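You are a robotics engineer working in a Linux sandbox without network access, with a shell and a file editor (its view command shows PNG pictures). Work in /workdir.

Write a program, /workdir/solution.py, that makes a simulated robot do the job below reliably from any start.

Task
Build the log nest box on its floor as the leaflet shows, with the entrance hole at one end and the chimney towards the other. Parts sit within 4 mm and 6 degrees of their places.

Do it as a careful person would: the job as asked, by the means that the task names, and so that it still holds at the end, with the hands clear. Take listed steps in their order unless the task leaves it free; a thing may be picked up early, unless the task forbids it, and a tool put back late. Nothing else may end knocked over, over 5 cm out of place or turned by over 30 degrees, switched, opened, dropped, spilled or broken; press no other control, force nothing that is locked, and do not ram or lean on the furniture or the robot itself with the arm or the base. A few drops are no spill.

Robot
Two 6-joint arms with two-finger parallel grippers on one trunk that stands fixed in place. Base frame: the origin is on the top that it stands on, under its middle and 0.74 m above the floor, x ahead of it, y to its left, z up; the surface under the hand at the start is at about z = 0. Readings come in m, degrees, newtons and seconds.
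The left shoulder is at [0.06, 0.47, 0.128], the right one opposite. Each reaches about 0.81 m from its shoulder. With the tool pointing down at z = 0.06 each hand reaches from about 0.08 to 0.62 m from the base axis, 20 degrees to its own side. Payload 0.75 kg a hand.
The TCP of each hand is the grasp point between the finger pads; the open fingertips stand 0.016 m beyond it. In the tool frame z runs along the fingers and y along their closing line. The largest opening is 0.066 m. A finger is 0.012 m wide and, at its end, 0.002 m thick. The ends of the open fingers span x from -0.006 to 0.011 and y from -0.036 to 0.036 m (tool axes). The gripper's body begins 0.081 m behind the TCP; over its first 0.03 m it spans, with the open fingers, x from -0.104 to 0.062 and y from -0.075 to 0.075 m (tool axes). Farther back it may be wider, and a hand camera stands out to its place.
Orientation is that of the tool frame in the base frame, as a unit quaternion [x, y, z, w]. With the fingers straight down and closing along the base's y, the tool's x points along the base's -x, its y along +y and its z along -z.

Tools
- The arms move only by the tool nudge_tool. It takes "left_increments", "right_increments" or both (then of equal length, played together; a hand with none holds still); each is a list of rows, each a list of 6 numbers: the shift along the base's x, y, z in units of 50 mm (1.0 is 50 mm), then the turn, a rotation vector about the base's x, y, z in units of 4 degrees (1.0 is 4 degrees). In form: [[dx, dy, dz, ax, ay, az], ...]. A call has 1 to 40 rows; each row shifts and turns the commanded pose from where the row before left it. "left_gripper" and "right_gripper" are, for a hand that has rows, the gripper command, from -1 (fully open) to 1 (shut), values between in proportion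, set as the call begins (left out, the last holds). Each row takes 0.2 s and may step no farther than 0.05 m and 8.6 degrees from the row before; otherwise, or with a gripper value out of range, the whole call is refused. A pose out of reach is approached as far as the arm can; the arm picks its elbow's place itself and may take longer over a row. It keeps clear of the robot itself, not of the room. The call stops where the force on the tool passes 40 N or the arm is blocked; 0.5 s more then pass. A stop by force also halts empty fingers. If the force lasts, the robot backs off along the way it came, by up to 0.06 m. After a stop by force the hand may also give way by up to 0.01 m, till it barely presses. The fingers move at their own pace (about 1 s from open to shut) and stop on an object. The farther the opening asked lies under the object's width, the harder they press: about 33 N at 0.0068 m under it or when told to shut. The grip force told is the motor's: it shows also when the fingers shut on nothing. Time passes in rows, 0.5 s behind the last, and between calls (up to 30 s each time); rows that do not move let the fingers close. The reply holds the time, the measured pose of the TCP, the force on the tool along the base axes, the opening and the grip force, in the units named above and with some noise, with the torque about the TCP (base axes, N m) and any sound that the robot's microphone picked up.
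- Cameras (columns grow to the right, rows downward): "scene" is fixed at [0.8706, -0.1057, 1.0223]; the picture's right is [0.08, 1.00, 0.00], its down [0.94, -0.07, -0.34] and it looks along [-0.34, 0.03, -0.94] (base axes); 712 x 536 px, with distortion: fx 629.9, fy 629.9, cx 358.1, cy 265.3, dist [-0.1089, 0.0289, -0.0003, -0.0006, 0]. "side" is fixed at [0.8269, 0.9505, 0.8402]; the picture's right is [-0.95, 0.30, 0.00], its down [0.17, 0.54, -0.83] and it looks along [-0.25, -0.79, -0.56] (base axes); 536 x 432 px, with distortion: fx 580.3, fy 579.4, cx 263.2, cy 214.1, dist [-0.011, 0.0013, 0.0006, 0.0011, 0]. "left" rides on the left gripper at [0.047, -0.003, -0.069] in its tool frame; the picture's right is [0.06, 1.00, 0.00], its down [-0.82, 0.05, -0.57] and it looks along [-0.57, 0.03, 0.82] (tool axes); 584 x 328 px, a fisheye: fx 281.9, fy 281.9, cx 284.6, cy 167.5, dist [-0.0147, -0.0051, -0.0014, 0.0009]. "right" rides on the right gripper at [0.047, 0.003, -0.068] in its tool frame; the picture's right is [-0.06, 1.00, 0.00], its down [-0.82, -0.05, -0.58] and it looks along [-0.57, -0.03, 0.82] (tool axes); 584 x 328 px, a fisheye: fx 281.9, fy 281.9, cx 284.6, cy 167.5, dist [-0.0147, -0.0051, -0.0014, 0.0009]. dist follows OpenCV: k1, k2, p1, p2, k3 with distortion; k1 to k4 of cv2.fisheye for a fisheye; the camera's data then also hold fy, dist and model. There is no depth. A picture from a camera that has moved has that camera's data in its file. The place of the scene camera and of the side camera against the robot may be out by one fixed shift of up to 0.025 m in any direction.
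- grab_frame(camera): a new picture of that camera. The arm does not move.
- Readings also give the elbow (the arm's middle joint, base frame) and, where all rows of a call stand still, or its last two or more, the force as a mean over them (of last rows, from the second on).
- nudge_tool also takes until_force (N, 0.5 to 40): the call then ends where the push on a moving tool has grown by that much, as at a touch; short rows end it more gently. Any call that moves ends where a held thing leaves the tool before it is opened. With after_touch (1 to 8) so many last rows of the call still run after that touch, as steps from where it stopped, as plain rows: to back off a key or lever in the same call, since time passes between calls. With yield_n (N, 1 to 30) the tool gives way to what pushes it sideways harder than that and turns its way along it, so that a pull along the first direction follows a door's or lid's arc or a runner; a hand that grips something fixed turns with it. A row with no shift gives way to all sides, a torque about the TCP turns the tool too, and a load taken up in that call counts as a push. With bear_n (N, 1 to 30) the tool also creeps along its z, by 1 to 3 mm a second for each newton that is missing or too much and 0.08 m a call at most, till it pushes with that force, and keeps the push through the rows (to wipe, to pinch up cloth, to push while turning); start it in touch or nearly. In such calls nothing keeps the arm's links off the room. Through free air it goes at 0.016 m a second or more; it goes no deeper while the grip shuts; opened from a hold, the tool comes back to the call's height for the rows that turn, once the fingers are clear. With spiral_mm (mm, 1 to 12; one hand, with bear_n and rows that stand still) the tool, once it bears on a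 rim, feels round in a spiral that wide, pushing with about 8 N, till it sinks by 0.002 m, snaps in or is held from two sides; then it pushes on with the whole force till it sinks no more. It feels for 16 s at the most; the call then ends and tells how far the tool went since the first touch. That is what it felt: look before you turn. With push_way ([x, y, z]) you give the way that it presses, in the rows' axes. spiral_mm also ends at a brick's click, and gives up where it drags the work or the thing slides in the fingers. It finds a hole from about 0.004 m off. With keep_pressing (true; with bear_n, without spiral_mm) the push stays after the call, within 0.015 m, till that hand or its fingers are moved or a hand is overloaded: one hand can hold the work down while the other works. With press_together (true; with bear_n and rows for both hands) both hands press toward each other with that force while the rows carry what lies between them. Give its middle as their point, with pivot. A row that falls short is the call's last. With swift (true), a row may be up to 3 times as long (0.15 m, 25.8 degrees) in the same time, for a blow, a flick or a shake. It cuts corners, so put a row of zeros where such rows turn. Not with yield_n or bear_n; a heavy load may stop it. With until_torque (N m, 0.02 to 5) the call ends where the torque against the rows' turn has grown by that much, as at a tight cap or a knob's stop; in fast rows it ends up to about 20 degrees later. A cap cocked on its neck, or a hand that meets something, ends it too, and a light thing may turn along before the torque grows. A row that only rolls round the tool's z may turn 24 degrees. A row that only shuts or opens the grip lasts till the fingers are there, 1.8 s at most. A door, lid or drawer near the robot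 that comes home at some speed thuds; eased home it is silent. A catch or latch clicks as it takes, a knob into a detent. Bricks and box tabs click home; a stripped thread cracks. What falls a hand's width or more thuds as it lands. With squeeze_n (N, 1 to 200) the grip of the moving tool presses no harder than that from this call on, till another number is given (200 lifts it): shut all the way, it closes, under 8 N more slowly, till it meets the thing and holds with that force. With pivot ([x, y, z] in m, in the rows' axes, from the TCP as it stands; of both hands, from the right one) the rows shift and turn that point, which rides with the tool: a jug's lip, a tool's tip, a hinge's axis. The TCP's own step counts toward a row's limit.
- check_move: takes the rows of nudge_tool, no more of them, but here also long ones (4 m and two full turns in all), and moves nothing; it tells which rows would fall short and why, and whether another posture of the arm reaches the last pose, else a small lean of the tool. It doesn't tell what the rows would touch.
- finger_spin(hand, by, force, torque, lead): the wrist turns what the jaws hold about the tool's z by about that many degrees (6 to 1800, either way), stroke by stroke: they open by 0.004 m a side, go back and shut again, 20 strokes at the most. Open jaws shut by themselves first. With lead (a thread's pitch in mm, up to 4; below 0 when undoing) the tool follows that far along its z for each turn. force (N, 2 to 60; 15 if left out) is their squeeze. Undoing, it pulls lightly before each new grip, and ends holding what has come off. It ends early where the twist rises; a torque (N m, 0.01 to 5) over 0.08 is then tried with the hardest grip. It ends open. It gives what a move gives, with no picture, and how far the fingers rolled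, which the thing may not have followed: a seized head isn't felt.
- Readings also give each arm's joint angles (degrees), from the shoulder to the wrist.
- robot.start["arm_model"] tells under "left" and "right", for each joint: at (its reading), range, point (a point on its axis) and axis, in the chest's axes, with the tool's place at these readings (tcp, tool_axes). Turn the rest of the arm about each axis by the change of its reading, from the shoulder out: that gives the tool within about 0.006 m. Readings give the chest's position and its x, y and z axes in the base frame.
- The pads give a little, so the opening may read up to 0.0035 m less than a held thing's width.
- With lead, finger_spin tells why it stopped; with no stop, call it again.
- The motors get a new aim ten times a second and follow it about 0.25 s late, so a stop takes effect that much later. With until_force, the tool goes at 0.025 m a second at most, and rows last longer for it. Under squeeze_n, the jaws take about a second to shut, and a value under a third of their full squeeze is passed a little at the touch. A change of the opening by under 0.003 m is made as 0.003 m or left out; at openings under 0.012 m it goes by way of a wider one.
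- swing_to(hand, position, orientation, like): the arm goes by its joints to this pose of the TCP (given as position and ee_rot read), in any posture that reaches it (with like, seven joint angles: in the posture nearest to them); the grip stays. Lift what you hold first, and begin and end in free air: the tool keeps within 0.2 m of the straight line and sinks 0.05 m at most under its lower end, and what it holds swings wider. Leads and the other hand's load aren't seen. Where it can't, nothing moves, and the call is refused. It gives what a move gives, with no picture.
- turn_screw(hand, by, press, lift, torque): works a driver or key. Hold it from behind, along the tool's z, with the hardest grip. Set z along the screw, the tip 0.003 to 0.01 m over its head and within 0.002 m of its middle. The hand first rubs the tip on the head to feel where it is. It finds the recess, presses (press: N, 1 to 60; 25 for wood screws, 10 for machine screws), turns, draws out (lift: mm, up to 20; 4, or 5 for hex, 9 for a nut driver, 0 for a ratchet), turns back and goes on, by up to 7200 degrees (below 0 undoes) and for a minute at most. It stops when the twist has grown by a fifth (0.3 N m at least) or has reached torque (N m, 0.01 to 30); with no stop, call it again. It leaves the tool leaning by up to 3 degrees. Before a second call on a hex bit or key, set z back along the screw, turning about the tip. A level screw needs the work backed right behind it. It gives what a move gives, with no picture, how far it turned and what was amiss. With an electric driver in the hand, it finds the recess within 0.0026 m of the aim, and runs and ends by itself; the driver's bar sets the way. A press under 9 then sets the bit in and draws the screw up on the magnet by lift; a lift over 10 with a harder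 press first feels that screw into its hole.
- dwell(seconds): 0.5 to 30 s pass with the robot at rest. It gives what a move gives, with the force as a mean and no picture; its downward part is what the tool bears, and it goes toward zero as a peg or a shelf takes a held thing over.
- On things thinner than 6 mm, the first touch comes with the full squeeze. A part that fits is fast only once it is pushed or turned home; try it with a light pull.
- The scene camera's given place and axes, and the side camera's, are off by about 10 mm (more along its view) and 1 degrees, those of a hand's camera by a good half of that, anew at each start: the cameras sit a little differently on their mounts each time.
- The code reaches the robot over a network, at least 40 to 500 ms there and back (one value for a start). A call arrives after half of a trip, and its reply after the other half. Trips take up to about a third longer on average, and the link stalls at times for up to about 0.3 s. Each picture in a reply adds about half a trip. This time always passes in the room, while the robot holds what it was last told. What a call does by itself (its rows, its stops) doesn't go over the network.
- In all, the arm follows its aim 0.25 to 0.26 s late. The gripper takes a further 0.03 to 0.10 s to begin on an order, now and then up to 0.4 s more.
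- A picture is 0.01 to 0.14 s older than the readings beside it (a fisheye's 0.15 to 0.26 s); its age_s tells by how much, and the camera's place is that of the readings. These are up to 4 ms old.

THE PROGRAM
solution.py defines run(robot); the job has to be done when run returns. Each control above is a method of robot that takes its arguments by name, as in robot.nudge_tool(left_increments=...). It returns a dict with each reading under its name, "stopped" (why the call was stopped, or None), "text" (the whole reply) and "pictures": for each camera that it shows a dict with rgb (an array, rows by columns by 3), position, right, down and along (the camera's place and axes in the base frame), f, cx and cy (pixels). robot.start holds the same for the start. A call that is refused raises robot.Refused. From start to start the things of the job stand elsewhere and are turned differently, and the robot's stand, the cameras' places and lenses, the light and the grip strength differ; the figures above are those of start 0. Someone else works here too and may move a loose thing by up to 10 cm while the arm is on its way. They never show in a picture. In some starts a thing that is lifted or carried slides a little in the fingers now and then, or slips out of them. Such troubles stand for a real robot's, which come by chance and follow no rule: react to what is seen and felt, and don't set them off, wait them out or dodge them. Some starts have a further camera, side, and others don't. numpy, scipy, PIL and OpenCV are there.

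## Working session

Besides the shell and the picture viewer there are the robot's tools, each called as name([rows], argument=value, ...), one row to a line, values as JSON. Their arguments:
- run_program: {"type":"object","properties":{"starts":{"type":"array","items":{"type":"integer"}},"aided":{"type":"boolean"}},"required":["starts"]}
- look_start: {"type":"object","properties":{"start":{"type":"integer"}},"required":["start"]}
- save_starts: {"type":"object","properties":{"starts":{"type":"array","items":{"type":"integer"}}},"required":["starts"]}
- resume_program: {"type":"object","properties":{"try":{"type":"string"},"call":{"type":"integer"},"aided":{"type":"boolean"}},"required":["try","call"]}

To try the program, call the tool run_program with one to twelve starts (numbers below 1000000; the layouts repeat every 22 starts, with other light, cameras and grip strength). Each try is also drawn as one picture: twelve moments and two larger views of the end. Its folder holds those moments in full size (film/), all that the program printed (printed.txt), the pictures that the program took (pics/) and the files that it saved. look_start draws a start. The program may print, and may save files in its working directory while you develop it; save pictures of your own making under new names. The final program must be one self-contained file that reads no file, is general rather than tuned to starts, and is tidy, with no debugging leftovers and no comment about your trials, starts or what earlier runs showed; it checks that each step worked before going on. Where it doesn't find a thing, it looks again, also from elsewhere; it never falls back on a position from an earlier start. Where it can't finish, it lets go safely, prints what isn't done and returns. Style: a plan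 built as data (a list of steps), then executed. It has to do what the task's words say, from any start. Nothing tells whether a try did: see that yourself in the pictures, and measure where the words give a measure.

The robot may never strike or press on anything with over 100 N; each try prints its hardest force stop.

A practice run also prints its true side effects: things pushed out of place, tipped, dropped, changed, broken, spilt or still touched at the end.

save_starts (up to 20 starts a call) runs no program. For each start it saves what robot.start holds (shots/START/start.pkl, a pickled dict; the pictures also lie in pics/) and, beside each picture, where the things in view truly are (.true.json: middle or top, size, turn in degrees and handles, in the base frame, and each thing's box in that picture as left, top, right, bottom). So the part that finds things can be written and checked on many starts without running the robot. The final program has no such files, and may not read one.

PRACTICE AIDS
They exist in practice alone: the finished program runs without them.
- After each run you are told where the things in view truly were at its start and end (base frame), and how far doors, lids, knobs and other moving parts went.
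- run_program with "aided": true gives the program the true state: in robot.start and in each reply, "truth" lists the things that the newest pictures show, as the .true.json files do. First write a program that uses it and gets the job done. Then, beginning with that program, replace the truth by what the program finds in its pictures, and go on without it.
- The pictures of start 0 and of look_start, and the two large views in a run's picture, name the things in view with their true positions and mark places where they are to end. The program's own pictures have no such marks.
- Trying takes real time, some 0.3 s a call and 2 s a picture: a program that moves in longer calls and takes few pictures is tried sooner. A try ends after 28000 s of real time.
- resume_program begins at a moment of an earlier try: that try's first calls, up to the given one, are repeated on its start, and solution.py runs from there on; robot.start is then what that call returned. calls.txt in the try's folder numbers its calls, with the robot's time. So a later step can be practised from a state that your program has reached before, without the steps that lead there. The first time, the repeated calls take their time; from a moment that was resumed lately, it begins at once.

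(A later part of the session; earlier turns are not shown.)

```bash
cd /workdir; cat src/e_*.py; 
```

```text
# ---------------------------------------------------------------- an arm: where it truly is, and how to get it elsewhere

class Trouble(Exception):
    """Something did not go as meant."""


PINCH = np.array([2.9, 0, 10]) * MM
FULL_WIDTH = 66 * MM
SHOULDER, WRIST = np.eye(6, dtype=bool)[1], np.arange(6) > 2

# For each joint: how far it sags for each unit of weight on it, how far friction holds it back without and for each
# unit of weight, how all that drifts with the posture, and how it scatters from move to move.
SAG, PLAY, BINDING, DRIFT, SCATTER = np.array([
    (0, 0.15, 0.17, 0.86, 0.4, 0), (0.3, 0.05, 0.92, 0.07, 0.05, 0.28), (0, 0.1, -0.12, 0, 0, 0),
    (0.06, 0.1, 0.1, 0.05, 0.05, 0.06), (0.07, 0.13, 0.12, 0.17, 0.19, 0.18)]) * DEG

# What separates the true pose from the readings: the joints' zeros, their give under the arm's weight,
# the places of the base and of the tool, and a rest that holds only near the present posture.
ZEROS, GIVE, BASE, TOOL, REST = (slice(n, n + 6) for n in range(0, 30, 6))
ERRORS = np.repeat([2.2 * DEG, 2.2 * DEG, 0.3 * DEG, 0.6 * DEG, 20 * MM, 0.7 * DEG, MM, 0.5 * DEG, 1.2 * MM, 0.3 * DEG], 3)


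def tool_pose(x, y, z, yaw=0, lean=0):
    return shift(x, y, z) @ turn("z", yaw) @ turn("y", 180 - lean)


def weight(q):
    """What each joint bears of the arm's own weight."""
    (s, s3, s4), (c, c3, c4) = (f([q[1] + q[2], q[3], q[4]]) for f in (np.sin, np.cos))
    elbow = 3.7 * s + 0.8 * (s * c4 + c * c3 * s4)
    return np.array([0, 6 * np.sin(q[1]) + elbow, elbow, -0.8 * s * s3 * s4, 0.8 * (c * s4 + s * c3 * c4), 0])


class Arm:
    def __init__(self, robot, side):
        self.robot, self.side = robot, side
        start = robot.start
        model, chest = start["arm_model"][side], np.array(start["chest position"])
        points = np.vstack([np.array(model["point"])[[1, 3, 5]], model["tcp"]]) + chest
        self.shoulder, self.lengths = points[0], np.linalg.norm(np.diff(points, axis=0), axis=1)
        self.q = self.inverse_kinematics(pose(points[3], np.transpose(model["tool_axes"])))
        self.signs = np.sign((self.jacobian(self.q, chest)[3:].T * np.delete(model["axis"], 2, 0)).sum(1))
        self.zeros = self.q - self.signs * np.delete(model["at"], 2) * DEG
        limits = np.sort(self.zeros + self.signs * np.delete(model["range"], 2, 0).T * DEG, axis=0)
        self.low, self.high = limits[0] + 3 * DEG, limits[1] - 3 * DEG
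        self.low[[1, 2, 4]] = -25 * DEG, 17 * DEG, 12 * DEG
        self.width = start[f"{side}_width"]
        self.mount = self.read_mount = inverse(self.read_pose(start)) @ camera_pose(start["pictures"][side])
        self.error, self.doubt = np.zeros(len(ERRORS)), np.diag(ERRORS ** 2)
        # Each joint sags from its aim and stops short of it by its play. The aim itself is known only by reckoning.
        self.aim = self.inverse_kinematics(shift(z=8 * MM) @ levelled(self.read_pose(start)))
        self.drag = np.array([np.zeros(6), SAG, PLAY])
        self.drag_doubt = np.diag(np.concatenate([[2 * MM] * 3, [0.25 * DEG] * 3, DRIFT, 0.15 * SAG, DRIFT + 0.1 * PLAY]) ** 2)
        self.idle = np.zeros(6, bool)
        self.load = self.grip = self.thickness = None

    def read_pose(self, reading):
        return pose(reading[f"{self.side}_position"], Rotation.from_quat(reading[f"{self.side}_ee_rot"]).as_matrix())

    def frames(self, q):
        frame, frames = pose(self.shoulder), []
        for axis, angle, length in zip("zyyzyz", q / DEG, (0, 0, self.lengths[0], self.lengths[1], 0, self.lengths[2])):
            frame = frame @ shift(z=length) @ turn(axis, angle)
            frames.append(frame)
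        return frames

    def inverse_kinematics(self, T):
        upper, fore, tool = self.lengths
        wrist = T[:3, 3] - tool * T[:3, 2] - self.shoulder
        span = np.linalg.norm(wrist)
        if not 0.1 < span < upper + fore:
            return None
        waist, slope = np.arctan2(wrist[1], wrist[0]), np.arctan2(np.hypot(*wrist[:2]), wrist[2])
        first = slope - np.arccos((upper ** 2 + span ** 2 - fore ** 2) / (2 * upper * span))
        second = slope + np.arccos((fore ** 2 + span ** 2 - upper ** 2) / (2 * fore * span))
        M = turn("y", -second / DEG) @ turn("z", -waist / DEG) @ T
        return np.array([waist, first, second - first, np.arctan2(M[1, 2], M[0, 2]),
                         np.arccos(np.clip(M[2, 2], -1, 1)), np.arctan2(M[2, 1], -M[2, 0])])

    def jacobian(self, q, point):
        frames = self.frames(q)
        axes = np.array([frame[:3, k] for frame, k in zip(frames, (2, 1, 1, 2, 1, 2))])
        return np.hstack([np.cross(axes, point - np.array(frames)[:, :3, 3]), axes]).T

    @staticmethod
    def bend(q, error):
        """How far the joints truly stand from their readings."""
        return error[ZEROS] + error[GIVE] * (weight(q) - (0, 6, 3, 0, 0, 0))

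    def tool(self, q=None, error=None):
        """Where the tool truly is at these readings."""
        q, error = self.q if q is None else q, self.error if error is None else error
        chain = self.frames(q + self.bend(q, error))[-1]
        return moved(moved(np.eye(4), error[BASE]) @ chain @ moved(np.eye(4), error[TOOL]), error[REST])

    def joints_for(self, T):
        """The readings at which the tool truly has this pose, or None if it is out of reach."""
        base, tool = (inverse(moved(np.eye(4), self.error[part])) for part in (BASE, TOOL))
        true = self.inverse_kinematics(base @ moved(T, -self.error[REST]) @ tool)
        if true is None:
            return None
        return true - self.bend(true - self.bend(true, self.error), self.error)

    def overhang(self, q):
        """How far the wrist stands out from the waist's axis."""
        return self.lengths[:2] @ np.sin([q[1], q[1] + q[2]])

    def strain(self, q):
        """How awkward a posture is; infinite beyond the joints' limits."""
        if q is None or (q < self.low).any() or (q > self.high).any() or self.overhang(q) < 0.1:
            return np.inf
        spare = np.minimum(np.minimum(q - self.low, self.high - q) / DEG, 26)
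        return 0.25 * ((30 / (spare + 4) - 1) ** 2).sum() + 0.05 * (q[3] ** 2 + q[5] ** 2)

    def body(self, q=None, width=None):
        """The fingers, the palm and the two links."""
        q = self.q if q is None else q
        base, frames = moved(np.eye(4), self.error[BASE]), self.frames(q + self.bend(q, self.error))
        links = [Thing("upper arm", base @ frames[1]), Thing("forearm", base @ frames[2])]
        return gripper(self.tool(q), self.width if width is None else width) + links

    def raised(self, q, height):
        """The posture in which the shoulder alone has lifted the tool by that height."""
        lever = self.tool(q)[:3, 3] - self.shoulder - self.error[BASE][:3]
        radius = lever[0] * np.cos(q[0]) + lever[1] * np.sin(q[0])
        rise = np.arcsin(np.clip((lever[2] + height) / np.hypot(radius, lever[2]), -1, 0.9)) - np.arctan2(lever[2], radius)
        return q - SHOULDER * rise

    def lifted(self, q, level):
        """The posture in which the shoulder, and after it the elbow, have lifted the tool towards that level."""
        for joint, least in (1, -22 * DEG), (2, 30 * DEG):
            step = np.eye(6)[joint] * DEG
            while self.tool(q)[2, 3] < level and q[joint] > least and self.overhang(q - step) > 0.14:
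                q = q - step
        return q

    def withdrawn(self, height):
        """The posture in which the open fingers have left what was between them."""
        back = self.joints_for(self.tool() @ shift(z=-height))
        return back if abs(self.tool()[2, 1]) > 0.3 and back is not None else self.raised(self.q, height)

    def has_lost_load(self):
        return self.load is not None and self.width < 0.6 * self.thickness

    # -- learning from the hand's camera

    def camera(self):
        """The camera's expected pose, and how that depends on the errors."""
        T = self.tool() @ self.mount
        steps = np.eye(len(ERRORS)) * 1e-5
        return T, np.array([gap(self.tool(error=self.error + step) @ self.mount, T) for step in steps]).T / 1e-5

    def camera_doubt(self):
        H = self.camera()[1]
        return H @ self.doubt @ H.T

    def learn(self, seen, doubt_left):
        """Takes in where a fit has put the camera."""
        for _ in range(3):
            T, H = self.camera()
            before = H @ self.doubt @ H.T
            gain = self.doubt @ H.T @ np.linalg.inv(before)
            self.error = self.error + gain @ gap(seen, T)
        left = np.linalg.inv(np.linalg.inv(doubt_left + spread(0.2, 0.05)) + 1e-3 * np.linalg.inv(before))
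        self.doubt = self.doubt - gain @ (before - left) @ gain.T

    def forget(self, share, upset=0):
        """Lets that share of what is known about the rest lapse, and allows for an upset of so many times its size."""
        keep = np.ones(len(ERRORS))
        keep[REST] = 1 - share
        self.error = self.error * keep
        self.doubt = self.doubt * np.outer(keep, keep) + np.diag((1 - keep ** 2) * ERRORS ** 2)
        self.doubt[REST, REST] += np.diag((upset * ERRORS[REST]) ** 2)

    def note(self, T, q):
        """Takes in a new reading of the tool's pose together with the joint angles, which are rounded differently."""
        chain = self.frames(q)[-1]
        J = self.jacobian(q, chain[:3, 3]) * 0.05 * DEG
        q = q + 0.05 * DEG * J.T @ np.linalg.solve(J @ J.T + spread(0.1, 0.06), gap(T, chain))
        self.forget(1 - np.exp(-np.linalg.norm(q - self.q) / (60 * DEG) - 0.01))
        self.q = q
        if self.load:
            self.load.T = self.tool() @ self.grip

    # -- moving

    def send(self, rows, **options):
        reply = self.robot.nudge_tool(**{f"{self.side}_increments": np.round(rows, 6).tolist()}, **options)
        self.note(self.read_pose(reply), self.zeros + self.signs * np.delete(reply[f"{self.side}_joint angles"], 2) * DEG)
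        self.width = reply[f"{self.side}_width"]
        if reply["stopped"]:
            self.break_off(f"was stopped: {reply['stopped']}")

    def break_off(self, why):
        self.aim, self.idle = self.q, np.zeros(6, bool)
        self.drag_doubt[:6, :6] += spread(3, 0.5)
        raise Trouble(f"the {self.side} arm {why}")

    def rows_to(self, aim, pace):
        """Rows that take the joints to a new aim, easing in and out."""
        for count in itertools.count(2):
            speed = np.minimum(1, np.minimum(np.arange(count) + 0.6, count - 0.6 - np.arange(count)) / 2.5)
            path = [self.frames(self.aim + share * (aim - self.aim))[-1] for share in np.cumsum([0, *speed]) / speed.sum()]
            steps = np.array([gap(after, before) for before, after in zip(path, path[1:])])
            if (np.linalg.norm(steps.reshape(-1, 2, 3), axis=2) < pace * np.array([45 * MM, 8.2 * DEG])).all():
                self.aim = aim
                return list(steps / np.repeat([50 * MM, 4 * DEG], 3))

    def move(self, *goals, pace=1.0, touching=False, bearing=False, opening=None):
        """Takes the readings through these postures, allowing for sag and play. Idle joints rest in the middle of their play."""
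        options = {} if opening is None else {f"{self.side}_gripper": 1 - 2 * opening / FULL_WIDTH}
        start, way, rows = self.q, np.zeros(6), []
        for before, goal in zip((start,) + goals, goals):
            way = np.where(np.abs(goal - before) > 0.02 * DEG, np.sign(goal - before), way)
            way[SHOULDER & bearing] = 1
            sag, play = self.sag_and_play(goal)
            rows += self.rows_to(np.where(self.idle & (way == 0), self.aim, goal - sag + way * play), pace) + [np.zeros(6)]
        self.idle = way == 0
        for first in range(0, len(rows), 40):
            self.send(rows[first:first + 40], **options)
        if np.abs(self.q - goals[-1]).max() > 8 * DEG:
            self.break_off("did not get where it was sent")
        if not touching:
            self.learn_drag(goals[-1], way, min(1, np.linalg.norm(goals[-1] - start) / (40 * DEG)))

    def sag_and_play(self, q):
        return self.drag[0] + self.drag[1] * weight(q), np.maximum(0, self.drag[2] + BINDING * np.abs(weight(q)))

    def learn_drag(self, goal, way, change):
        """Corrects the aim, the sag and the play by how far the joints that moved or slipped have missed their goal."""
        self.drag_doubt[6:, 6:] += np.diag(np.outer([0.2 + change, 0, 0.1 + 0.4 * change], DRIFT).ravel() ** 2)
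        miss = self.q - goal
        slip = 0.5 * np.sign(miss) * (way == 0) * ~WRIST * (np.abs(miss) > 0.15 * DEG)
        moving = way + slip != 0
        T = self.frames(self.aim)[-1]
        from_pose = np.linalg.inv(self.jacobian(self.aim, T[:3, 3])) @ block_diag(np.eye(3), T[:3, :3])
        H = np.hstack([from_pose, np.eye(6), np.diag(weight(goal)), -np.diag(way + slip)])[moving]
        scatter = np.diag(((1 + 0.5 * change + 2 * np.abs(slip)) * SCATTER)[moving] ** 2)
        gain = self.drag_doubt @ H.T @ np.linalg.inv(H @ self.drag_doubt @ H.T + scatter)
        step = (gain @ np.clip(miss + slip * self.sag_and_play(goal)[1], -DEG, DEG)[moving]).reshape(4, 6)
        self.aim, self.drag = self.aim + from_pose @ step[0], self.drag + step[1:]
        self.drag_doubt = self.drag_doubt - gain @ H @ self.drag_doubt

    def set_opening(self, opening, **options):
        self.send([np.zeros(6)], **{f"{self.side}_gripper": 1 - 2 * opening / FULL_WIDTH}, **options)

    def fewest_moves(self, T, point, tolerance, choices=((0, 0), (1, 0), (0, 1), (1, 1))):
        """A posture near enough to a pose, at a point, that leaves the waist and the elbow as they stand if it can."""
        exact = self.joints_for(T)
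        if exact is None:
            raise Trouble(f"the {self.side} arm cannot reach that far")
        J = self.jacobian(exact + self.bend(exact, self.error), point - self.error[BASE][:3]) / tolerance[:, None]
        scatter = (np.linalg.norm(J, axis=0) * SCATTER) ** 2
        options = []
        for waist, elbow in choices:
            free = np.array([waist, 1, elbow, 1, 1, 1], bool)
            off = (self.q - exact) * ~free
            off[free] = -np.linalg.lstsq(J[:, free], J @ off, rcond=None)[0]
            options.append((((J @ off) ** 2).sum() + scatter @ free, np.where(free, exact + off, self.q)))
        return min(options, key=lambda option: option[0])[1]

    def poise(self, T, point, tolerance, height):
        """Brings the tool to that height, from where shoulder and wrist can lower it to a pose. Tells how far it had to go."""
        start = self.tool()
        for _ in range(4):
            above = self.raised(self.fewest_moves(T, point, tolerance), height)
            if (np.abs(above - self.q) < np.array([0.01, 0.35, 0.01, 0.7, 0.7, 1]) * DEG).all():
                break
            self.move(np.where(SHOULDER & (np.abs(above - self.q) < 0.35 * DEG), self.q, above), pace=0.4)
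        return distance(self.tool(), start)[0]

    def descend(self, T, point, tolerance, pace, bearing=False):
        """Trims the wrist and then lowers the tool to a pose by the shoulder."""
        goal = self.fewest_moves(T, point, tolerance, [(0, 0)])
        self.move(*[np.where(WRIST, goal, self.q), goal][bearing:], pace=pace, touching=True, bearing=bearing)
```

```bash
cd /workdir; cat src/f_*.py; 
```

```text
# ---------------------------------------------------------------- the bench: what lies where, and free ways through it

STOCK = {"board": 1, "floor": 1, "roof": 1, "log": 12, "leaflet": 1, "plain gable": 2, "ridge pole": 1, "chimney": 1}
TABLE = Thing("table", np.eye(4))
SURE = spread((1, 1, 0.3), (0.15, 0.15, 0.5))
SEATED, JUST_LET_GO = spread((0.45, 0.45, 0.2), (0.15, 0.15, 0.3)), spread(2, 2)


class Bench:
    def __init__(self, robot):
        self.robot = robot
        self.arms = [Arm(robot, "left"), Arm(robot, "right")]
        self.things, self.built, self.missing = [], {}, dict(STOCK)
        self.covered, self.suspects, self.failures = set(), set(), []
        self.cameras = [camera for camera in ("scene", "side") if camera in robot.start["pictures"]]
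        self.balance, self.fixed, self.album = {}, {}, []

    def other(self, arm):
        return self.arms[arm is self.arms[0]]

    def the(self, kind):
        return next((thing for thing in self.things if thing.kind == kind), None)

    def holder(self, thing):
        return next((arm for arm in self.arms if arm.load is thing), None)

    def lying(self, *but):
        return [thing for thing in self.things if thing not in but and not self.holder(thing)]

    def loose(self):
        return [thing for thing in self.lying(*self.built) if thing.kind not in ("board", "leaflet", "floor")]

    def nearest_first(self, point):
        return sorted(self.arms, key=lambda arm: np.linalg.norm(arm.shoulder - point))

    # -- pictures

    def grab(self, camera):
        return self.robot.grab_frame(camera=camera)["pictures"][camera]

    def fixed_view(self, camera):
        picture = self.grab(camera)
        if camera not in self.balance:
            self.balance[camera] = white_balance(picture["rgb"])
        view = View(picture, self.balance[camera])
        view.screens = [part for arm in self.arms for part in arm.body() + [Thing("base", pose(arm.shoulder))]]
        if camera in self.fixed:
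            view.T = self.fixed[camera]
        elif self.things:
            tie = Tie(view, view.T, spread(25, 1.2))
            search([view], self.things, view, tie.doubt, 20000)
            fit([view], self.things, [tie], (6, 4, 3, 2, 2))
            self.fixed[camera] = view.T
        return view

    def hand_view(self, arm, picture, q):
        arm.note(camera_pose(picture) @ inverse(arm.read_mount), q)
        view = View(picture, self.balance[arm.side])
        view.T = arm.tool() @ arm.mount
        view.riding, view.screens = gripper(inverse(arm.mount), arm.width)[:2], self.other(arm).body()
        return view

    def look(self, *arms):
        """Takes a picture with each of these hands and fits all poses to them. Tells how well each thing is borne out."""
        support = self.adjust({arm: self.hand_view(arm, self.grab(arm.side), arm.q) for arm in arms})
        if any(support[thing].poor and support[thing].expected > 30 for thing in self.loose() + [self.the("floor")]):
            self.glance()
        return support

    def tie(self, thing, views=(), slack=0):
        """A held thing is tied to its hand's camera, a built one to the part below it, and any other to where it lay."""
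        arm, base = self.holder(thing), self.built.get(thing)
        if arm in views:
            tool = arm.tool()
            A = carried(thing.T[:3, 3] - apply(tool, PINCH))
            doubt = A @ spread((2, 0.4, 2), (2, 3, 0.8), tool[:3, :3]) @ A.T
            return Tie(thing, inverse(arm.mount) @ arm.grip, doubt * (1 + 8 * slack), views[arm])
        if base:
            return Tie(thing, inverse(base.T) @ thing.T, thing.doubt + slack * spread(4, 3), base)
        return Tie(thing, thing.T, (spread(3, 2) if arm else thing.doubt) + slack * spread((8, 8, 0), (0, 0, 5)))

    def adjust(self, views):
        pictures, before = list(views.values()), {thing: thing.T for thing in self.things}
        ties = {thing: self.tie(thing, views) for thing in self.things}
        for upset in False, True:
            for thing, T in before.items():
                thing.T = T
            for arm, view in views.items():
                view.T = arm.tool() @ arm.mount
                ties[view] = Tie(view, view.T, arm.camera_doubt())
                if upset or np.trace(ties[view].doubt[3:, 3:]) > (1.5 * DEG) ** 2:
                    search([view], self.lying(), view, ties[view].doubt, 20000)
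                    if arm.load:
                        arm.load.T = view.T @ ties[arm.load].offset
            support = fit(pictures, self.things, list(ties.values()), (9, 5, 3, 2, 2))
            if all(support[view].expected < 60 or support[view].share > 0.4 for view in pictures) or upset:
                break
            for arm in views:
                arm.forget(0, 4)
        for thing in self.things:
            if support[thing].poor and thing not in self.covered:
                support[thing] = self.recapture(pictures, self.tie(thing, views, 1), 4000) or support[thing]
        self.take_in(views, support, before)
        return support

    def recapture(self, pictures, tie, count):
        """Searches as far as its tie allows for a thing with all that is built on it. Gives its support if it is found."""
        group = [tie.item]
        for thing, base in self.built.items():
            group += [thing] * (base in group)
        before, ties = [thing.T for thing in group], [tie] + [self.tie(thing) for thing in group[1:]]
        search(pictures, self.things, tie.item, tie.doubt, count, group[1:])
        support = fit(pictures, self.things, ties, (6, 4, 2, 2), group)[tie.item]
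        if support.good and support.share > 0.55 and support.found >= 20:
            return support
        for thing, T in zip(group, before):
            thing.T = T
        return None

    def take_in(self, views, support, before):
        """Keeps what a fit has borne out, and undoes the rest."""
        for arm, view in views.items():
            if not support[view].poor:
                arm.learn(view.T, support[view].doubt)
            if arm.load and support[arm.load].good:
                arm.grip = arm.mount @ inverse(view.T) @ arm.load.T
        box_seen = any(support[thing].good for thing in self.built)
        for thing in self.things:
            arm, seated = self.holder(thing), self.built.get(thing)
            if arm:
                thing.T = arm.tool() @ arm.grip
            elif support[thing].good and seated:
                thing.doubt = SEATED
                self.suspects.discard(thing)
            elif support[thing].good:
                self.settle(thing, support[thing].doubt)
            elif not (box_seen and thing in self.built):
                thing.T = before[thing]
            if seated and support[thing].poor and support[thing].expected > 40:
                self.suspects.add(thing)
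        self.album = self.album[-15:] + list(views.values())

    def settle(self, thing, doubt):
        """Takes a thing that lies level to rest exactly so."""
        resting = Thing(thing.kind, levelled(thing.T))
        level = lay(resting, self.the("board"))
        metres, degrees = distance(resting.T, thing.T)
        if level and metres < 2 * MM and degrees < 2.5:
            thing.T, thing.doubt = resting.T, SURE + doubt * np.outer(*[(1, 1, 0, 0, 0, 1)] * 2)
        else:
            thing.doubt = spread(1, 0.7) + doubt

    # -- finding what is missing

    def unbuild(self, thing):
        below = self.built.pop(thing, None)
        self.built = {other: below if base is thing else base for other, base in self.built.items()}

    def lose(self, thing):
        self.things.remove(thing)
        self.unbuild(thing)
        self.missing[thing.kind] = self.missing.get(thing.kind, 0) + 1

    def seek(self, view, kinds=None, any_way_up=True):
        for kind in kinds or self.missing:
            if self.missing[kind]:
                found = find(view, self.things, kind, self.missing[kind], self.the("board"), RESTS[kind][:1 + any_way_up])
                self.things += found
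                self.missing[kind] -= len(found)

    def glance(self, camera="scene"):
        """Checks with a fixed camera that the things still lie where they did, and looks for those that don't."""
        view = self.fixed_view(camera)
        before = {thing: thing.T for thing in self.things}
        support = fit([view], self.things, [Tie(view, view.T, spread(3, 0.2))] + [Tie(t, t.T, spread(1.5, 1)) for t in before], (3, 2))
        self.fixed[camera] = view.T
        for thing, T in before.items():
            thing.T = T
        floor = self.the("floor")
        if support[floor].poor and self.recapture([view], Tie(floor, floor.T, spread((45, 45, 0.01), (0.01, 0.01, 12))), 30000):
            floor.doubt = spread((10, 10, 0.3), (0.15, 0.15, 5))
        suspects = [thing for thing in self.loose() if support[thing].poor]
        while suspects:
            known = [thing for thing in self.things if thing not in suspects]
            thing = suspects.pop()
            for found in find(view, known, thing.kind, 1, self.the("board"), RESTS[thing.kind], 0.45):
                thing.T, thing.doubt = found.T, found.doubt
        self.seek(view)

    def peer(self, point, distance=0.24):
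        """Looks at a point from above with the nearest free hand that can."""
        for arm in self.nearest_first(point):
            postures = [] if arm.load else list(self.viewpoints(arm, point, (distance, distance + 0.08), (45, 60, 75), 50 * MM))
            if postures:
                self.travel(arm, min(postures, key=lambda q: arm.strain(q) + 2 * (arm.tool(q) @ arm.mount)[2, 2]), FULL_WIDTH)
                return self.look(arm)
        return None

    def inspect(self):
        """Takes a close look at each top part that seems to have left the box, and each thing that is only roughly placed."""
        for thing in [thing for thing in self.built if thing in self.suspects - self.covered]:
            if all(self.peer(thing.middle, distance) and thing in self.suspects for distance in (0.2, 0.3)):
                self.lose(thing)
        self.suspects.clear()
        for thing in self.loose() + [self.the("floor")]:
            if thing.doubt[0, 0] > (4 * MM) ** 2:
                support = self.peer(thing.middle)
                if support and thing.kind != "floor" and self.roll(thing, self.album[-1:]).poor:
                    self.lose(thing)
                elif support and thing.kind == "roof":
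                    self.turn_roof(self.album[-1:])
                thing.doubt = np.minimum(thing.doubt, spread(3, 3))

    def hunt(self, kind):
        """Looks for a missing thing with the fixed cameras, and then with the hands' from all over the table."""
        for arm in self.arms:
            self.park(arm)
        for camera in self.cameras:
            if self.missing[kind]:
                self.glance(camera)
        for x, y in itertools.product((0, 0.2, -0.2), (0, 0.3, -0.3, 0.55, -0.55)):
            if self.missing[kind] and self.peer(apply(self.the("board").T, np.array([x, y, 0])), 0.3):
                self.seek(self.album[-1], [kind])
        self.inspect()

    def shows(self, views, thing, colour, **changes):
        variant = replace(thing, **changes)
        return agreement(views, [variant if other is thing else other for other in self.things], variant, colour)

    def roll(self, thing, views):
        """Settles on which of its sides a thing lies, and tells how well the pictures bear that out."""
        known = [other for other in self.things if other is not thing]
        variants = [replace(thing, T=thing.T @ turn(axis, degrees)) for axis, degrees in ROLLS.get(thing.kind, [("x", 0)])]
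        support, best = max(((refine(views, known, variant, self.the("board")), variant) for variant in variants), key=lambda pair: pair[0].share)
        thing.T = best.T @ turn("x", 180 * (best.T[2, 2] < -0.5))
        return support

    def turn_roof(self, views):
        """Settles at which end of the roof its peg stands."""
        roof = self.the("roof")
        roof.T = max((roof.T, roof.T @ turn("z", 180)), key=lambda T: self.shows(views, roof, PINE, T=T))

    def first_sight(self):
        """Finds the things with the scene camera, whose height and tilt are fitted to their known sizes."""
        view = self.fixed_view("scene")
        self.seek(view, ("board", "floor", "roof", "log"), False)
        if self.things:
            fit([view], self.things, [Tie(view, view.T, spread(20, 1.2))] + [Tie(t, t.T, t.doubt) for t in self.things], (6, 4, 3, 2, 2))
        self.fixed["scene"] = view.T
        self.seek(view, ("leaflet", "log", "ridge pole", "chimney"), False)
        self.seek(view)
        for thing in self.things:
            thing.doubt = np.minimum(thing.doubt, spread(3, 2))

    def calibrate(self, arm):
        """Looks over the arm's side of the board from several postures, to learn where its camera and tool truly are."""
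        board, floor = self.the("board"), self.the("floor")
        end = min((apply(board.T, np.array([0, y, BOARD_TOP])) for y in (-0.33, 0.33)), key=lambda p: np.linalg.norm(p - arm.shoulder))
        shots, postures = [], []
        for share, opening in (0.35, 66), (0, 40), (0.4, 24), (0.8, 66), (1, 44):
            free = self.viewpoints(arm, floor.middle + share * (end - floor.middle), (0.3, 0.38), (45, 60, 75), 70 * MM)
            if postures:
                free = sorted(free, key=lambda q: arm.strain(q) - min(np.minimum(np.abs(q - old), 0.8).sum() for old in postures))
            else:
                free = sorted(free, key=lambda q: arm.strain(q) + 3 * (arm.tool(q) @ arm.mount)[2, 2])
            for q in free[:1]:
                self.travel(arm, q, opening * MM)
                shots.append((self.grab(arm.side), arm.width))
                postures.append(arm.q)
        balances = [white_balance(picture["rgb"]) for picture, _ in shots]
        self.balance[arm.side] = np.median(balances, axis=0)
        mounts = [inverse(arm.frames(q)[-1]) @ camera_pose(picture) for (picture, _), q in zip(shots, postures)]
        arm.read_mount = moved(mounts[0], np.mean([gap(mount, mounts[0]) for mount in mounts], axis=0))
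        arm.mount = find_mount([(View(picture, self.balance[arm.side]), width) for picture, width in shots], arm.read_mount)
        for (picture, arm.width), q in zip(shots, postures):
            self.adjust({arm: self.hand_view(arm, picture, q)})

    # -- free postures and ways

    def room(self, arm, q, opening=None, most=40 * MM):
        """How much room the arm and its load have in that posture. Its links need less, the other arm is given more."""
        other, body = self.other(arm), arm.body(q, opening)
        hand, links = body[:3] + ([Thing(arm.load.kind, arm.tool(q) @ arm.grip)] if arm.load else []), body[3:]
        most = clearance(hand, self.lying() + [TABLE], most)
        most = min(most, 3 * clearance(links, self.lying(), most / 3))
        return min(most, clearance(hand + links, other.body() + [other.load] * bool(other.load), most + 10 * MM) - 10 * MM)

    def viewpoints(self, arm, point, distances, elevations, room):
        """Free postures in which the hand's camera sees a point beside the fingertips."""
        away = point - arm.shoulder
        for azimuth, elevation, far, flip in itertools.product((-70, -35, 0, 35, 70), elevations, distances, (0, 180)):
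            sight = tool_pose(*point, np.arctan2(away[1], away[0]) / DEG + azimuth, 90 - elevation) @ shift(z=-far) @ turn("z", flip)
            q = arm.joints_for(sight @ turn("y", 18) @ pose(-arm.mount[:3, 3]))
            if arm.strain(q) < 1.5 and self.room(arm, q, FULL_WIDTH, room) > room - MM:
                yield q

    def way(self, arm, goal, opening):
        """Postures that lead to the goal: up by the shoulder, across and down, if need be after backing out along the fingers."""
        opening = max(opening or 0, arm.width)

        def clear(a, b, room):
            count = 2 + int(np.abs(b - a) @ (0.6, 0.6, 0.4, 0.2, 0.2, 0.12) / (20 * MM))
            return room <= 0 or all(self.room(arm, q, opening, room + MM) >= room for q in np.linspace(a, b, count))

        def exits(q):
            room, back = min(self.room(arm, q, opening), 12 * MM) - 6 * MM, arm.joints_for(arm.tool(q) @ shift(z=-80 * MM))
            return [(q, room)] + ([(back, max(room, 6 * MM))] if arm.strain(back) < np.inf and clear(q, back, room) else [])

        for margin, *ends in itertools.product((20 * MM, 12 * MM), exits(arm.q), exits(goal)):
            for level in 0, 0.08, 0.11, 0.14, 0.18, 0.22, 0.27, 0.33, 0.40, 0.47:
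                tops = [arm.lifted(q, level) for q, _ in ends]
                if clear(*tops, margin) and all(clear(q, top, room) for (q, room), top in zip(ends, tops)):
                    way = [arm.q, ends[0][0], *tops, ends[1][0], goal]
                    return [q for last, q in zip(way, way[1:]) if q is not last]
        return None

    def travel(self, arm, goal, opening=None, make_room=True):
        other = self.other(arm)
        make_room = make_room and not other.load
        way = None if make_room and self.apart(arm, goal) < 35 * MM else self.way(arm, goal, opening)
        if way is None and make_room:
            self.park(other, False)
            way = self.way(arm, goal, opening)
        if way is None and not np.array_equal(goal, self.parked(arm)):
            self.park(arm, False)
            way = self.way(arm, goal, opening)
        if way is None:
            raise Trouble(f"the {arm.side} arm finds no free way")
        arm.move(*way, opening=opening)

    def apart(self, arm, q):
        """How near the arm comes to the other one in that posture, or a little below it."""
        return min(clearance(arm.body(arm.raised(q, rise)), self.other(arm).body()) for rise in (0, -50 * MM))

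    @staticmethod
    def parked(arm):
        outward = np.sign(arm.shoulder[1]) * 40
        return arm.inverse_kinematics(shift(*arm.shoulder[:2]) @ turn("z", outward) @ tool_pose(0.31, 0, 0.28, lean=10))

    def park(self, arm, make_room=True):
        if np.abs(arm.q - self.parked(arm)).max() > 3 * DEG:
            self.travel(arm, self.parked(arm), make_room=make_room)

    def survey(self):
        for arm in self.arms:
            arm.move(arm.raised(arm.q, 80 * MM), self.parked(arm), opening=FULL_WIDTH)
        self.first_sight()
        for arm in self.arms:
            self.calibrate(arm)
            self.park(arm)
```

```bash
cd /workdir; cat src/g_*.py; 
```

```text
# ---------------------------------------------------------------- choosing grasps and routes

@dataclass(eq=False)
class Grasp:
    """The tool's pose in the frame of the thing that it holds, before and after the pads have squared that thing."""
    T: np.ndarray
    squared: np.ndarray
    thickness: float
    cost: float


LENS = np.array([(47, 0, -69)]) * MM
LEANS, CROSSES, SIDES = range(-60, 61, 10), (0, -12, 12, -24, 24), (turn("x", 90), turn("x", -90))


def grasps(kind, spots, thickness, crosses=(0,), leans=LEANS, frames=(UPRIGHT,)):
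    """Grasps at these spots (mm along, mm up) that lean along the thing or across it, and leave the camera its view."""
    made = []
    for frame, (along, up), about, lean, cross in itertools.product(frames, spots, (0, 180), leans, crosses):
        spot = frame @ shift(along * MM, 0, max(up, abs(cross) / 6) * MM) @ turn("z", about)
        T, squared = (spot @ turn("x", tilt) @ turn("y", 180 - lean) @ pose(-PINCH) for tilt in (cross, 0))
        sight = SHAPES[kind].clearance(apply(squared, LENS), 35 * MM) / MM
        if sight > 18:
            made.append(Grasp(T, squared if cross else T, thickness * MM, (along / 30) ** 2 + abs(cross) / 6 + (35 - sight) / 10))
    return made


def bar_grasps(kind, alongs, up, thickness):
    return (grasps(kind, [(along, up) for along in alongs], thickness, CROSSES)
            + grasps(kind, [(along, 0) for along in alongs], thickness, frames=SIDES))


def gable_grasps(kind):
    """By its faces, or between its foot and its slot if it lies flat."""
    return (grasps(kind, [(0, 53), (-24, 50), (24, 50), (-46, 34), (46, 34)], 22, CROSSES)
            + grasps(kind, [(0, 8.5)], 59.5, leans=(-10, 0, 10), frames=[shift(z=29.8 * MM) @ side for side in SIDES]))


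GRASPS = {
    "log": bar_grasps("log", (0, -16, 16, -32, 32), 0, 22),
    "plain gable": gable_grasps("plain gable"),
    "entrance gable": gable_grasps("entrance gable"),
    "ridge pole": bar_grasps("ridge pole", (0, -12, 12, -24, 24, -36, 36), 2.5, 16),
    "roof": grasps("roof", [(along, 82) for along in (0, -12, 12, -24, 24)], 28),
    "chimney": grasps("chimney", [(0, 0)], 25.5, leans=range(-180, 180, 10), frames=(UPRIGHT, turn("z", 90))),
}
APPROACH = 0, 15 * MM, 40 * MM


def sideways(T):
    """Whether the fingers close along the z of the frame in which the tool has this pose."""
    return abs(T[2, 1]) > 0.6


def wrist_of(T):
    return apply(T, np.array([0, 0, -0.1]))


def cheapest(options, surcharge, most=7.0, patience=150):
    """The least costly of (cost, choice) pairs, once a surcharge that is slow to work out is added."""
    best = None
    for cost, choice in sorted(options, key=lambda option: option[0])[:patience]:
        if cost >= most:
            break
        total = cost + surcharge(choice)
        if total < most:
            most, best = total, choice
    return best


class Router:
    """Works out, for one thing and the places where it may go, how the hands can get it there."""

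    def __init__(self, bench, thing, places=(), without=None):
        self.bench, self.thing, self.places = bench, thing, places
        self.around = bench.lying(thing, without)
        self.grasps = GRASPS[thing.kind]
        self.known = {}

    @staticmethod
    def strain(arm, at, T, most_tilt=66):
        """The cost of the arm's posture when it holds the thing at that pose."""
        tool = at @ T
        tilt = np.arccos(np.clip(-tool[2, 2], -1, 1)) / DEG
        if tilt > most_tilt or sideways(tool) and most_tilt < 90:
            return np.inf
        return arm.strain(arm.joints_for(tool)) + 0.5 * (tilt / 55) ** 2

    def squeeze(self, arm, at, T, opening):
        """The surcharge for how tightly the arm passes other things on its way down to the thing at that pose."""
        key = arm, at.tobytes(), T.tobytes(), opening
            things, board = self.around + [Thing(self.thing.kind, at)], self.bench.the("board")
            q = arm.joints_for(at @ T)
            room = 1.0 * (clearance(gripper(at @ T, opening)[:2], [board, TABLE], 2 * MM) > 0.8 * MM)
            for height in APPROACH:
                if room < 0.22:
                    break
                body = arm.body(arm.raised(q, height), opening)
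                room = min(room, clearance(body[:2], [other for other in self.around if other is not board], 8 * MM) / (7 * MM),
                           clearance(body[2:], things + [TABLE], 16 * MM) / (15 * MM))
            self.known[key] = np.inf if room < 0.22 else (1 / room - 1) ** 2 + (1 - room)

    def opening(self, arm, grasp):
        """The surcharge for taking the thing as it lies, and how wide to open for that."""
        options = [(min(grasp.thickness + spare * MM, FULL_WIDTH), cost) for spare, cost in ((24, 0), (17, 0.2), (11, 0.7))]
        return min((cost + self.squeeze(arm, self.thing.T, grasp.T, opening), opening) for opening, cost in options)

    def reach(self, arm, T):
        return min(self.strain(arm, place, T) for place in self.places)

    def ends(self, arm, T, thickness):
        """The surcharge for setting the thing in its place with that grasp, and the place."""
        options = [(self.strain(arm, place, T), place) for place in self.places]
        options = [(cost + self.squeeze(arm, place, T, thickness + 10 * MM), place) for cost, place in options if cost < np.inf]
        return min(options, key=lambda option: option[0], default=(np.inf, None))

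    def caution(self, arm, grasp):
        """The surcharge for a grasp that is like one with which the arm has failed to take the thing."""
        failed = [T for thing, other, T in self.bench.failures if thing is self.thing and other is arm]
        return sum(1.5 * np.exp(-(distance(self.thing.T @ grasp.T, T)[1] / 20) ** 2) for T in failed)

    def takes(self):
        """The arms and grasps that reach the thing as it lies, with their costs."""
        if "takes" not in self.known:
            options = [(grasp.cost + self.strain(arm, self.thing.T, grasp.T) + self.caution(arm, grasp), (arm, grasp))
                       for arm in self.bench.arms for grasp in self.grasps]
            self.known["takes"] = [option for option in options if option[0] < np.inf]
        return self.known["takes"]

    def receivers(self, arm, at_worst=np.inf):
        """The grasps from above, with the cost of reaching the place with them."""
        if (arm, at_worst) not in self.known:
            options = [(grasp.cost + min(at_worst, self.reach(arm, grasp.T)), grasp)
                       for grasp in self.grasps if grasp.T is grasp.squared and not sideways(grasp.T)]
            self.known[arm, at_worst] = [option for option in options if option[0] < np.inf]
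        return self.known[arm, at_worst]

    def place_is_open(self):
        options = [(cost, (arm, grasp)) for arm in self.bench.arms for cost, grasp in self.receivers(arm)]
        return cheapest(options, lambda choice: self.ends(choice[0], choice[1].T, choice[1].thickness)[0], 10) is not None

    def direct(self):
        """An arm and a grasp that serve both to take the thing and to set it in its place."""
        def surcharge(choice):
            arm, grasp = choice
            cost = self.opening(arm, grasp)[0]
            return cost if cost == np.inf else cost + self.ends(arm, grasp.squared, grasp.thickness)[0] - self.reach(arm, grasp.squared)

        return cheapest([(cost + self.reach(arm, grasp.squared), (arm, grasp)) for cost, (arm, grasp) in self.takes()], surcharge, 6.5)

    def apart(self, T, thickness, grasp):
        """The surcharge for how near two hands come that hold the thing at once."""
        key = T.tobytes(), grasp
            gone = T @ shift(z=-30 * MM) if sideways(T) else shift(z=30 * MM) @ T
            room = min(clearance(gripper(giving, min(thickness + 20 * MM, FULL_WIDTH)), gripper(taking, grasp.thickness + 24 * MM), 25 * MM)
                       for giving, taking in ((T, grasp.T), (T, shift(z=30 * MM) @ grasp.T), (gone, grasp.T)))
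            self.known[key] = np.inf if room < 7 * MM else 0.6 * (25 * MM / room - 1) ** 2

    def taker(self, giver, T, thickness, most):
        """The cost and the grasp with which the other arm can take the thing over, to set it in its place or just upright."""
        arm, at_worst = self.bench.other(giver), 3 if sideways(T) else np.inf

        def surcharge(grasp):
            cost = self.apart(T, thickness, grasp)
            if cost == np.inf:
                return cost
            return cost + min(at_worst, self.ends(arm, grasp.T, grasp.thickness)[0]) - min(at_worst, self.reach(arm, grasp.T))

        facing = {grasp: cost for cost, grasp in self.receivers(arm, at_worst) if np.linalg.norm(wrist_of(grasp.T) - wrist_of(T)) > 0.11}
        grasp = cheapest(zip(facing.values(), facing), surcharge, most, 40)
        return (np.inf, None) if grasp is None else (facing[grasp] + surcharge(grasp), grasp)

    def relay(self):
        """An arm and a grasp with which to take the thing so that the other arm can take it over."""
        def surcharge(choice):
            arm, grasp = choice
            cost = self.opening(arm, grasp)[0]
            return cost if cost == np.inf else cost + self.taker(arm, grasp.squared, grasp.thickness, 7)[0]

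        options = [(cost, (arm, grasp)) for cost, (arm, grasp) in self.takes()
                   if sideways(grasp.T) or abs(wrist_of(grasp.T)[0]) > 55 * MM and self.receivers(self.bench.other(arm))]
        return cheapest(options, surcharge, 12, 40)

    def any_grasp(self):
        return cheapest(self.takes(), lambda choice: self.opening(*choice)[0], 12, 400)

    def meeting(self, giver, grasp):
        """Where in the air the giver should hold the thing for the other arm."""
        taker, held = self.bench.other(giver), inverse(giver.grip)
        between = shift(*-(apply(held, PINCH) + apply(grasp.T, PINCH)) / 2)
        options = []
        for x, y, z, yaw in itertools.product((0.33, 0.37, 0.41, 0.45), (-0.06, 0, 0.06), (0.2, 0.25, 0.29, 0.33), range(0, 360, 15)):
            at = shift(x, y, z) @ turn("z", yaw) @ between
            cost = self.strain(giver, at, held, 110)
            options.append((cost + self.strain(taker, at, grasp.T) if cost < np.inf else cost, at))

        def surcharge(at):
            giving, taking = giver.body(giver.joints_for(at @ held)), taker.body(taker.joints_for(at @ grasp.T))
            room = min(clearance(giving + taking + [Thing(self.thing.kind, at)], self.around, 50 * MM),
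                       clearance(giving[3:], taking, 50 * MM), clearance(giving, taking[3:], 50 * MM))
            return np.inf if room < 24 * MM else 2 * (1 - room / (50 * MM))

        return cheapest(options, surcharge, 10)

    def spot(self, arm, away_from=None):
        """A free spot on or beside the board where the arm can put the thing down, well within reach and with room all round."""
        board, held = self.bench.the("board"), inverse(arm.grip)
        rest = levelled(turn("z", -heading(self.thing.T)) @ pose(rotation=self.thing.T[:3, :3]))
        others = [other for other in self.around if other is not board]
        options = []
        for x, y, yaw in itertools.product(np.linspace(-0.14, 0.14, 8), np.linspace(-0.56, 0.56, 33), range(0, 360, 30)):
            thing = Thing(self.thing.kind, board.T @ shift(x, y) @ turn("z", yaw) @ rest)
            reach = np.linalg.norm(thing.T[:3, 3] - arm.shoulder)
            if reach < 0.65 and lay(thing, board) and apply(thing.T, thing.shape.corners)[:, 0].max() < board.T[0, 3] + 0.17:
                near = 0 if away_from is None else 40 * max(0, 0.2 - np.linalg.norm(thing.middle - away_from))
                options.append((self.strain(arm, thing.T, held) + 8 * abs(reach - 0.45) + near + (abs(y) > board.shape.high[1]), thing))

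        def surcharge(thing):
            room = clearance([thing], others, 60 * MM)
            return np.inf if room < 10 * MM else 5 * (1 - room / (60 * MM)) + self.squeeze(arm, thing.T, held, arm.thickness + 10 * MM)

        thing = cheapest(options, surcharge, 16, len(options))
        return thing and thing.T
```

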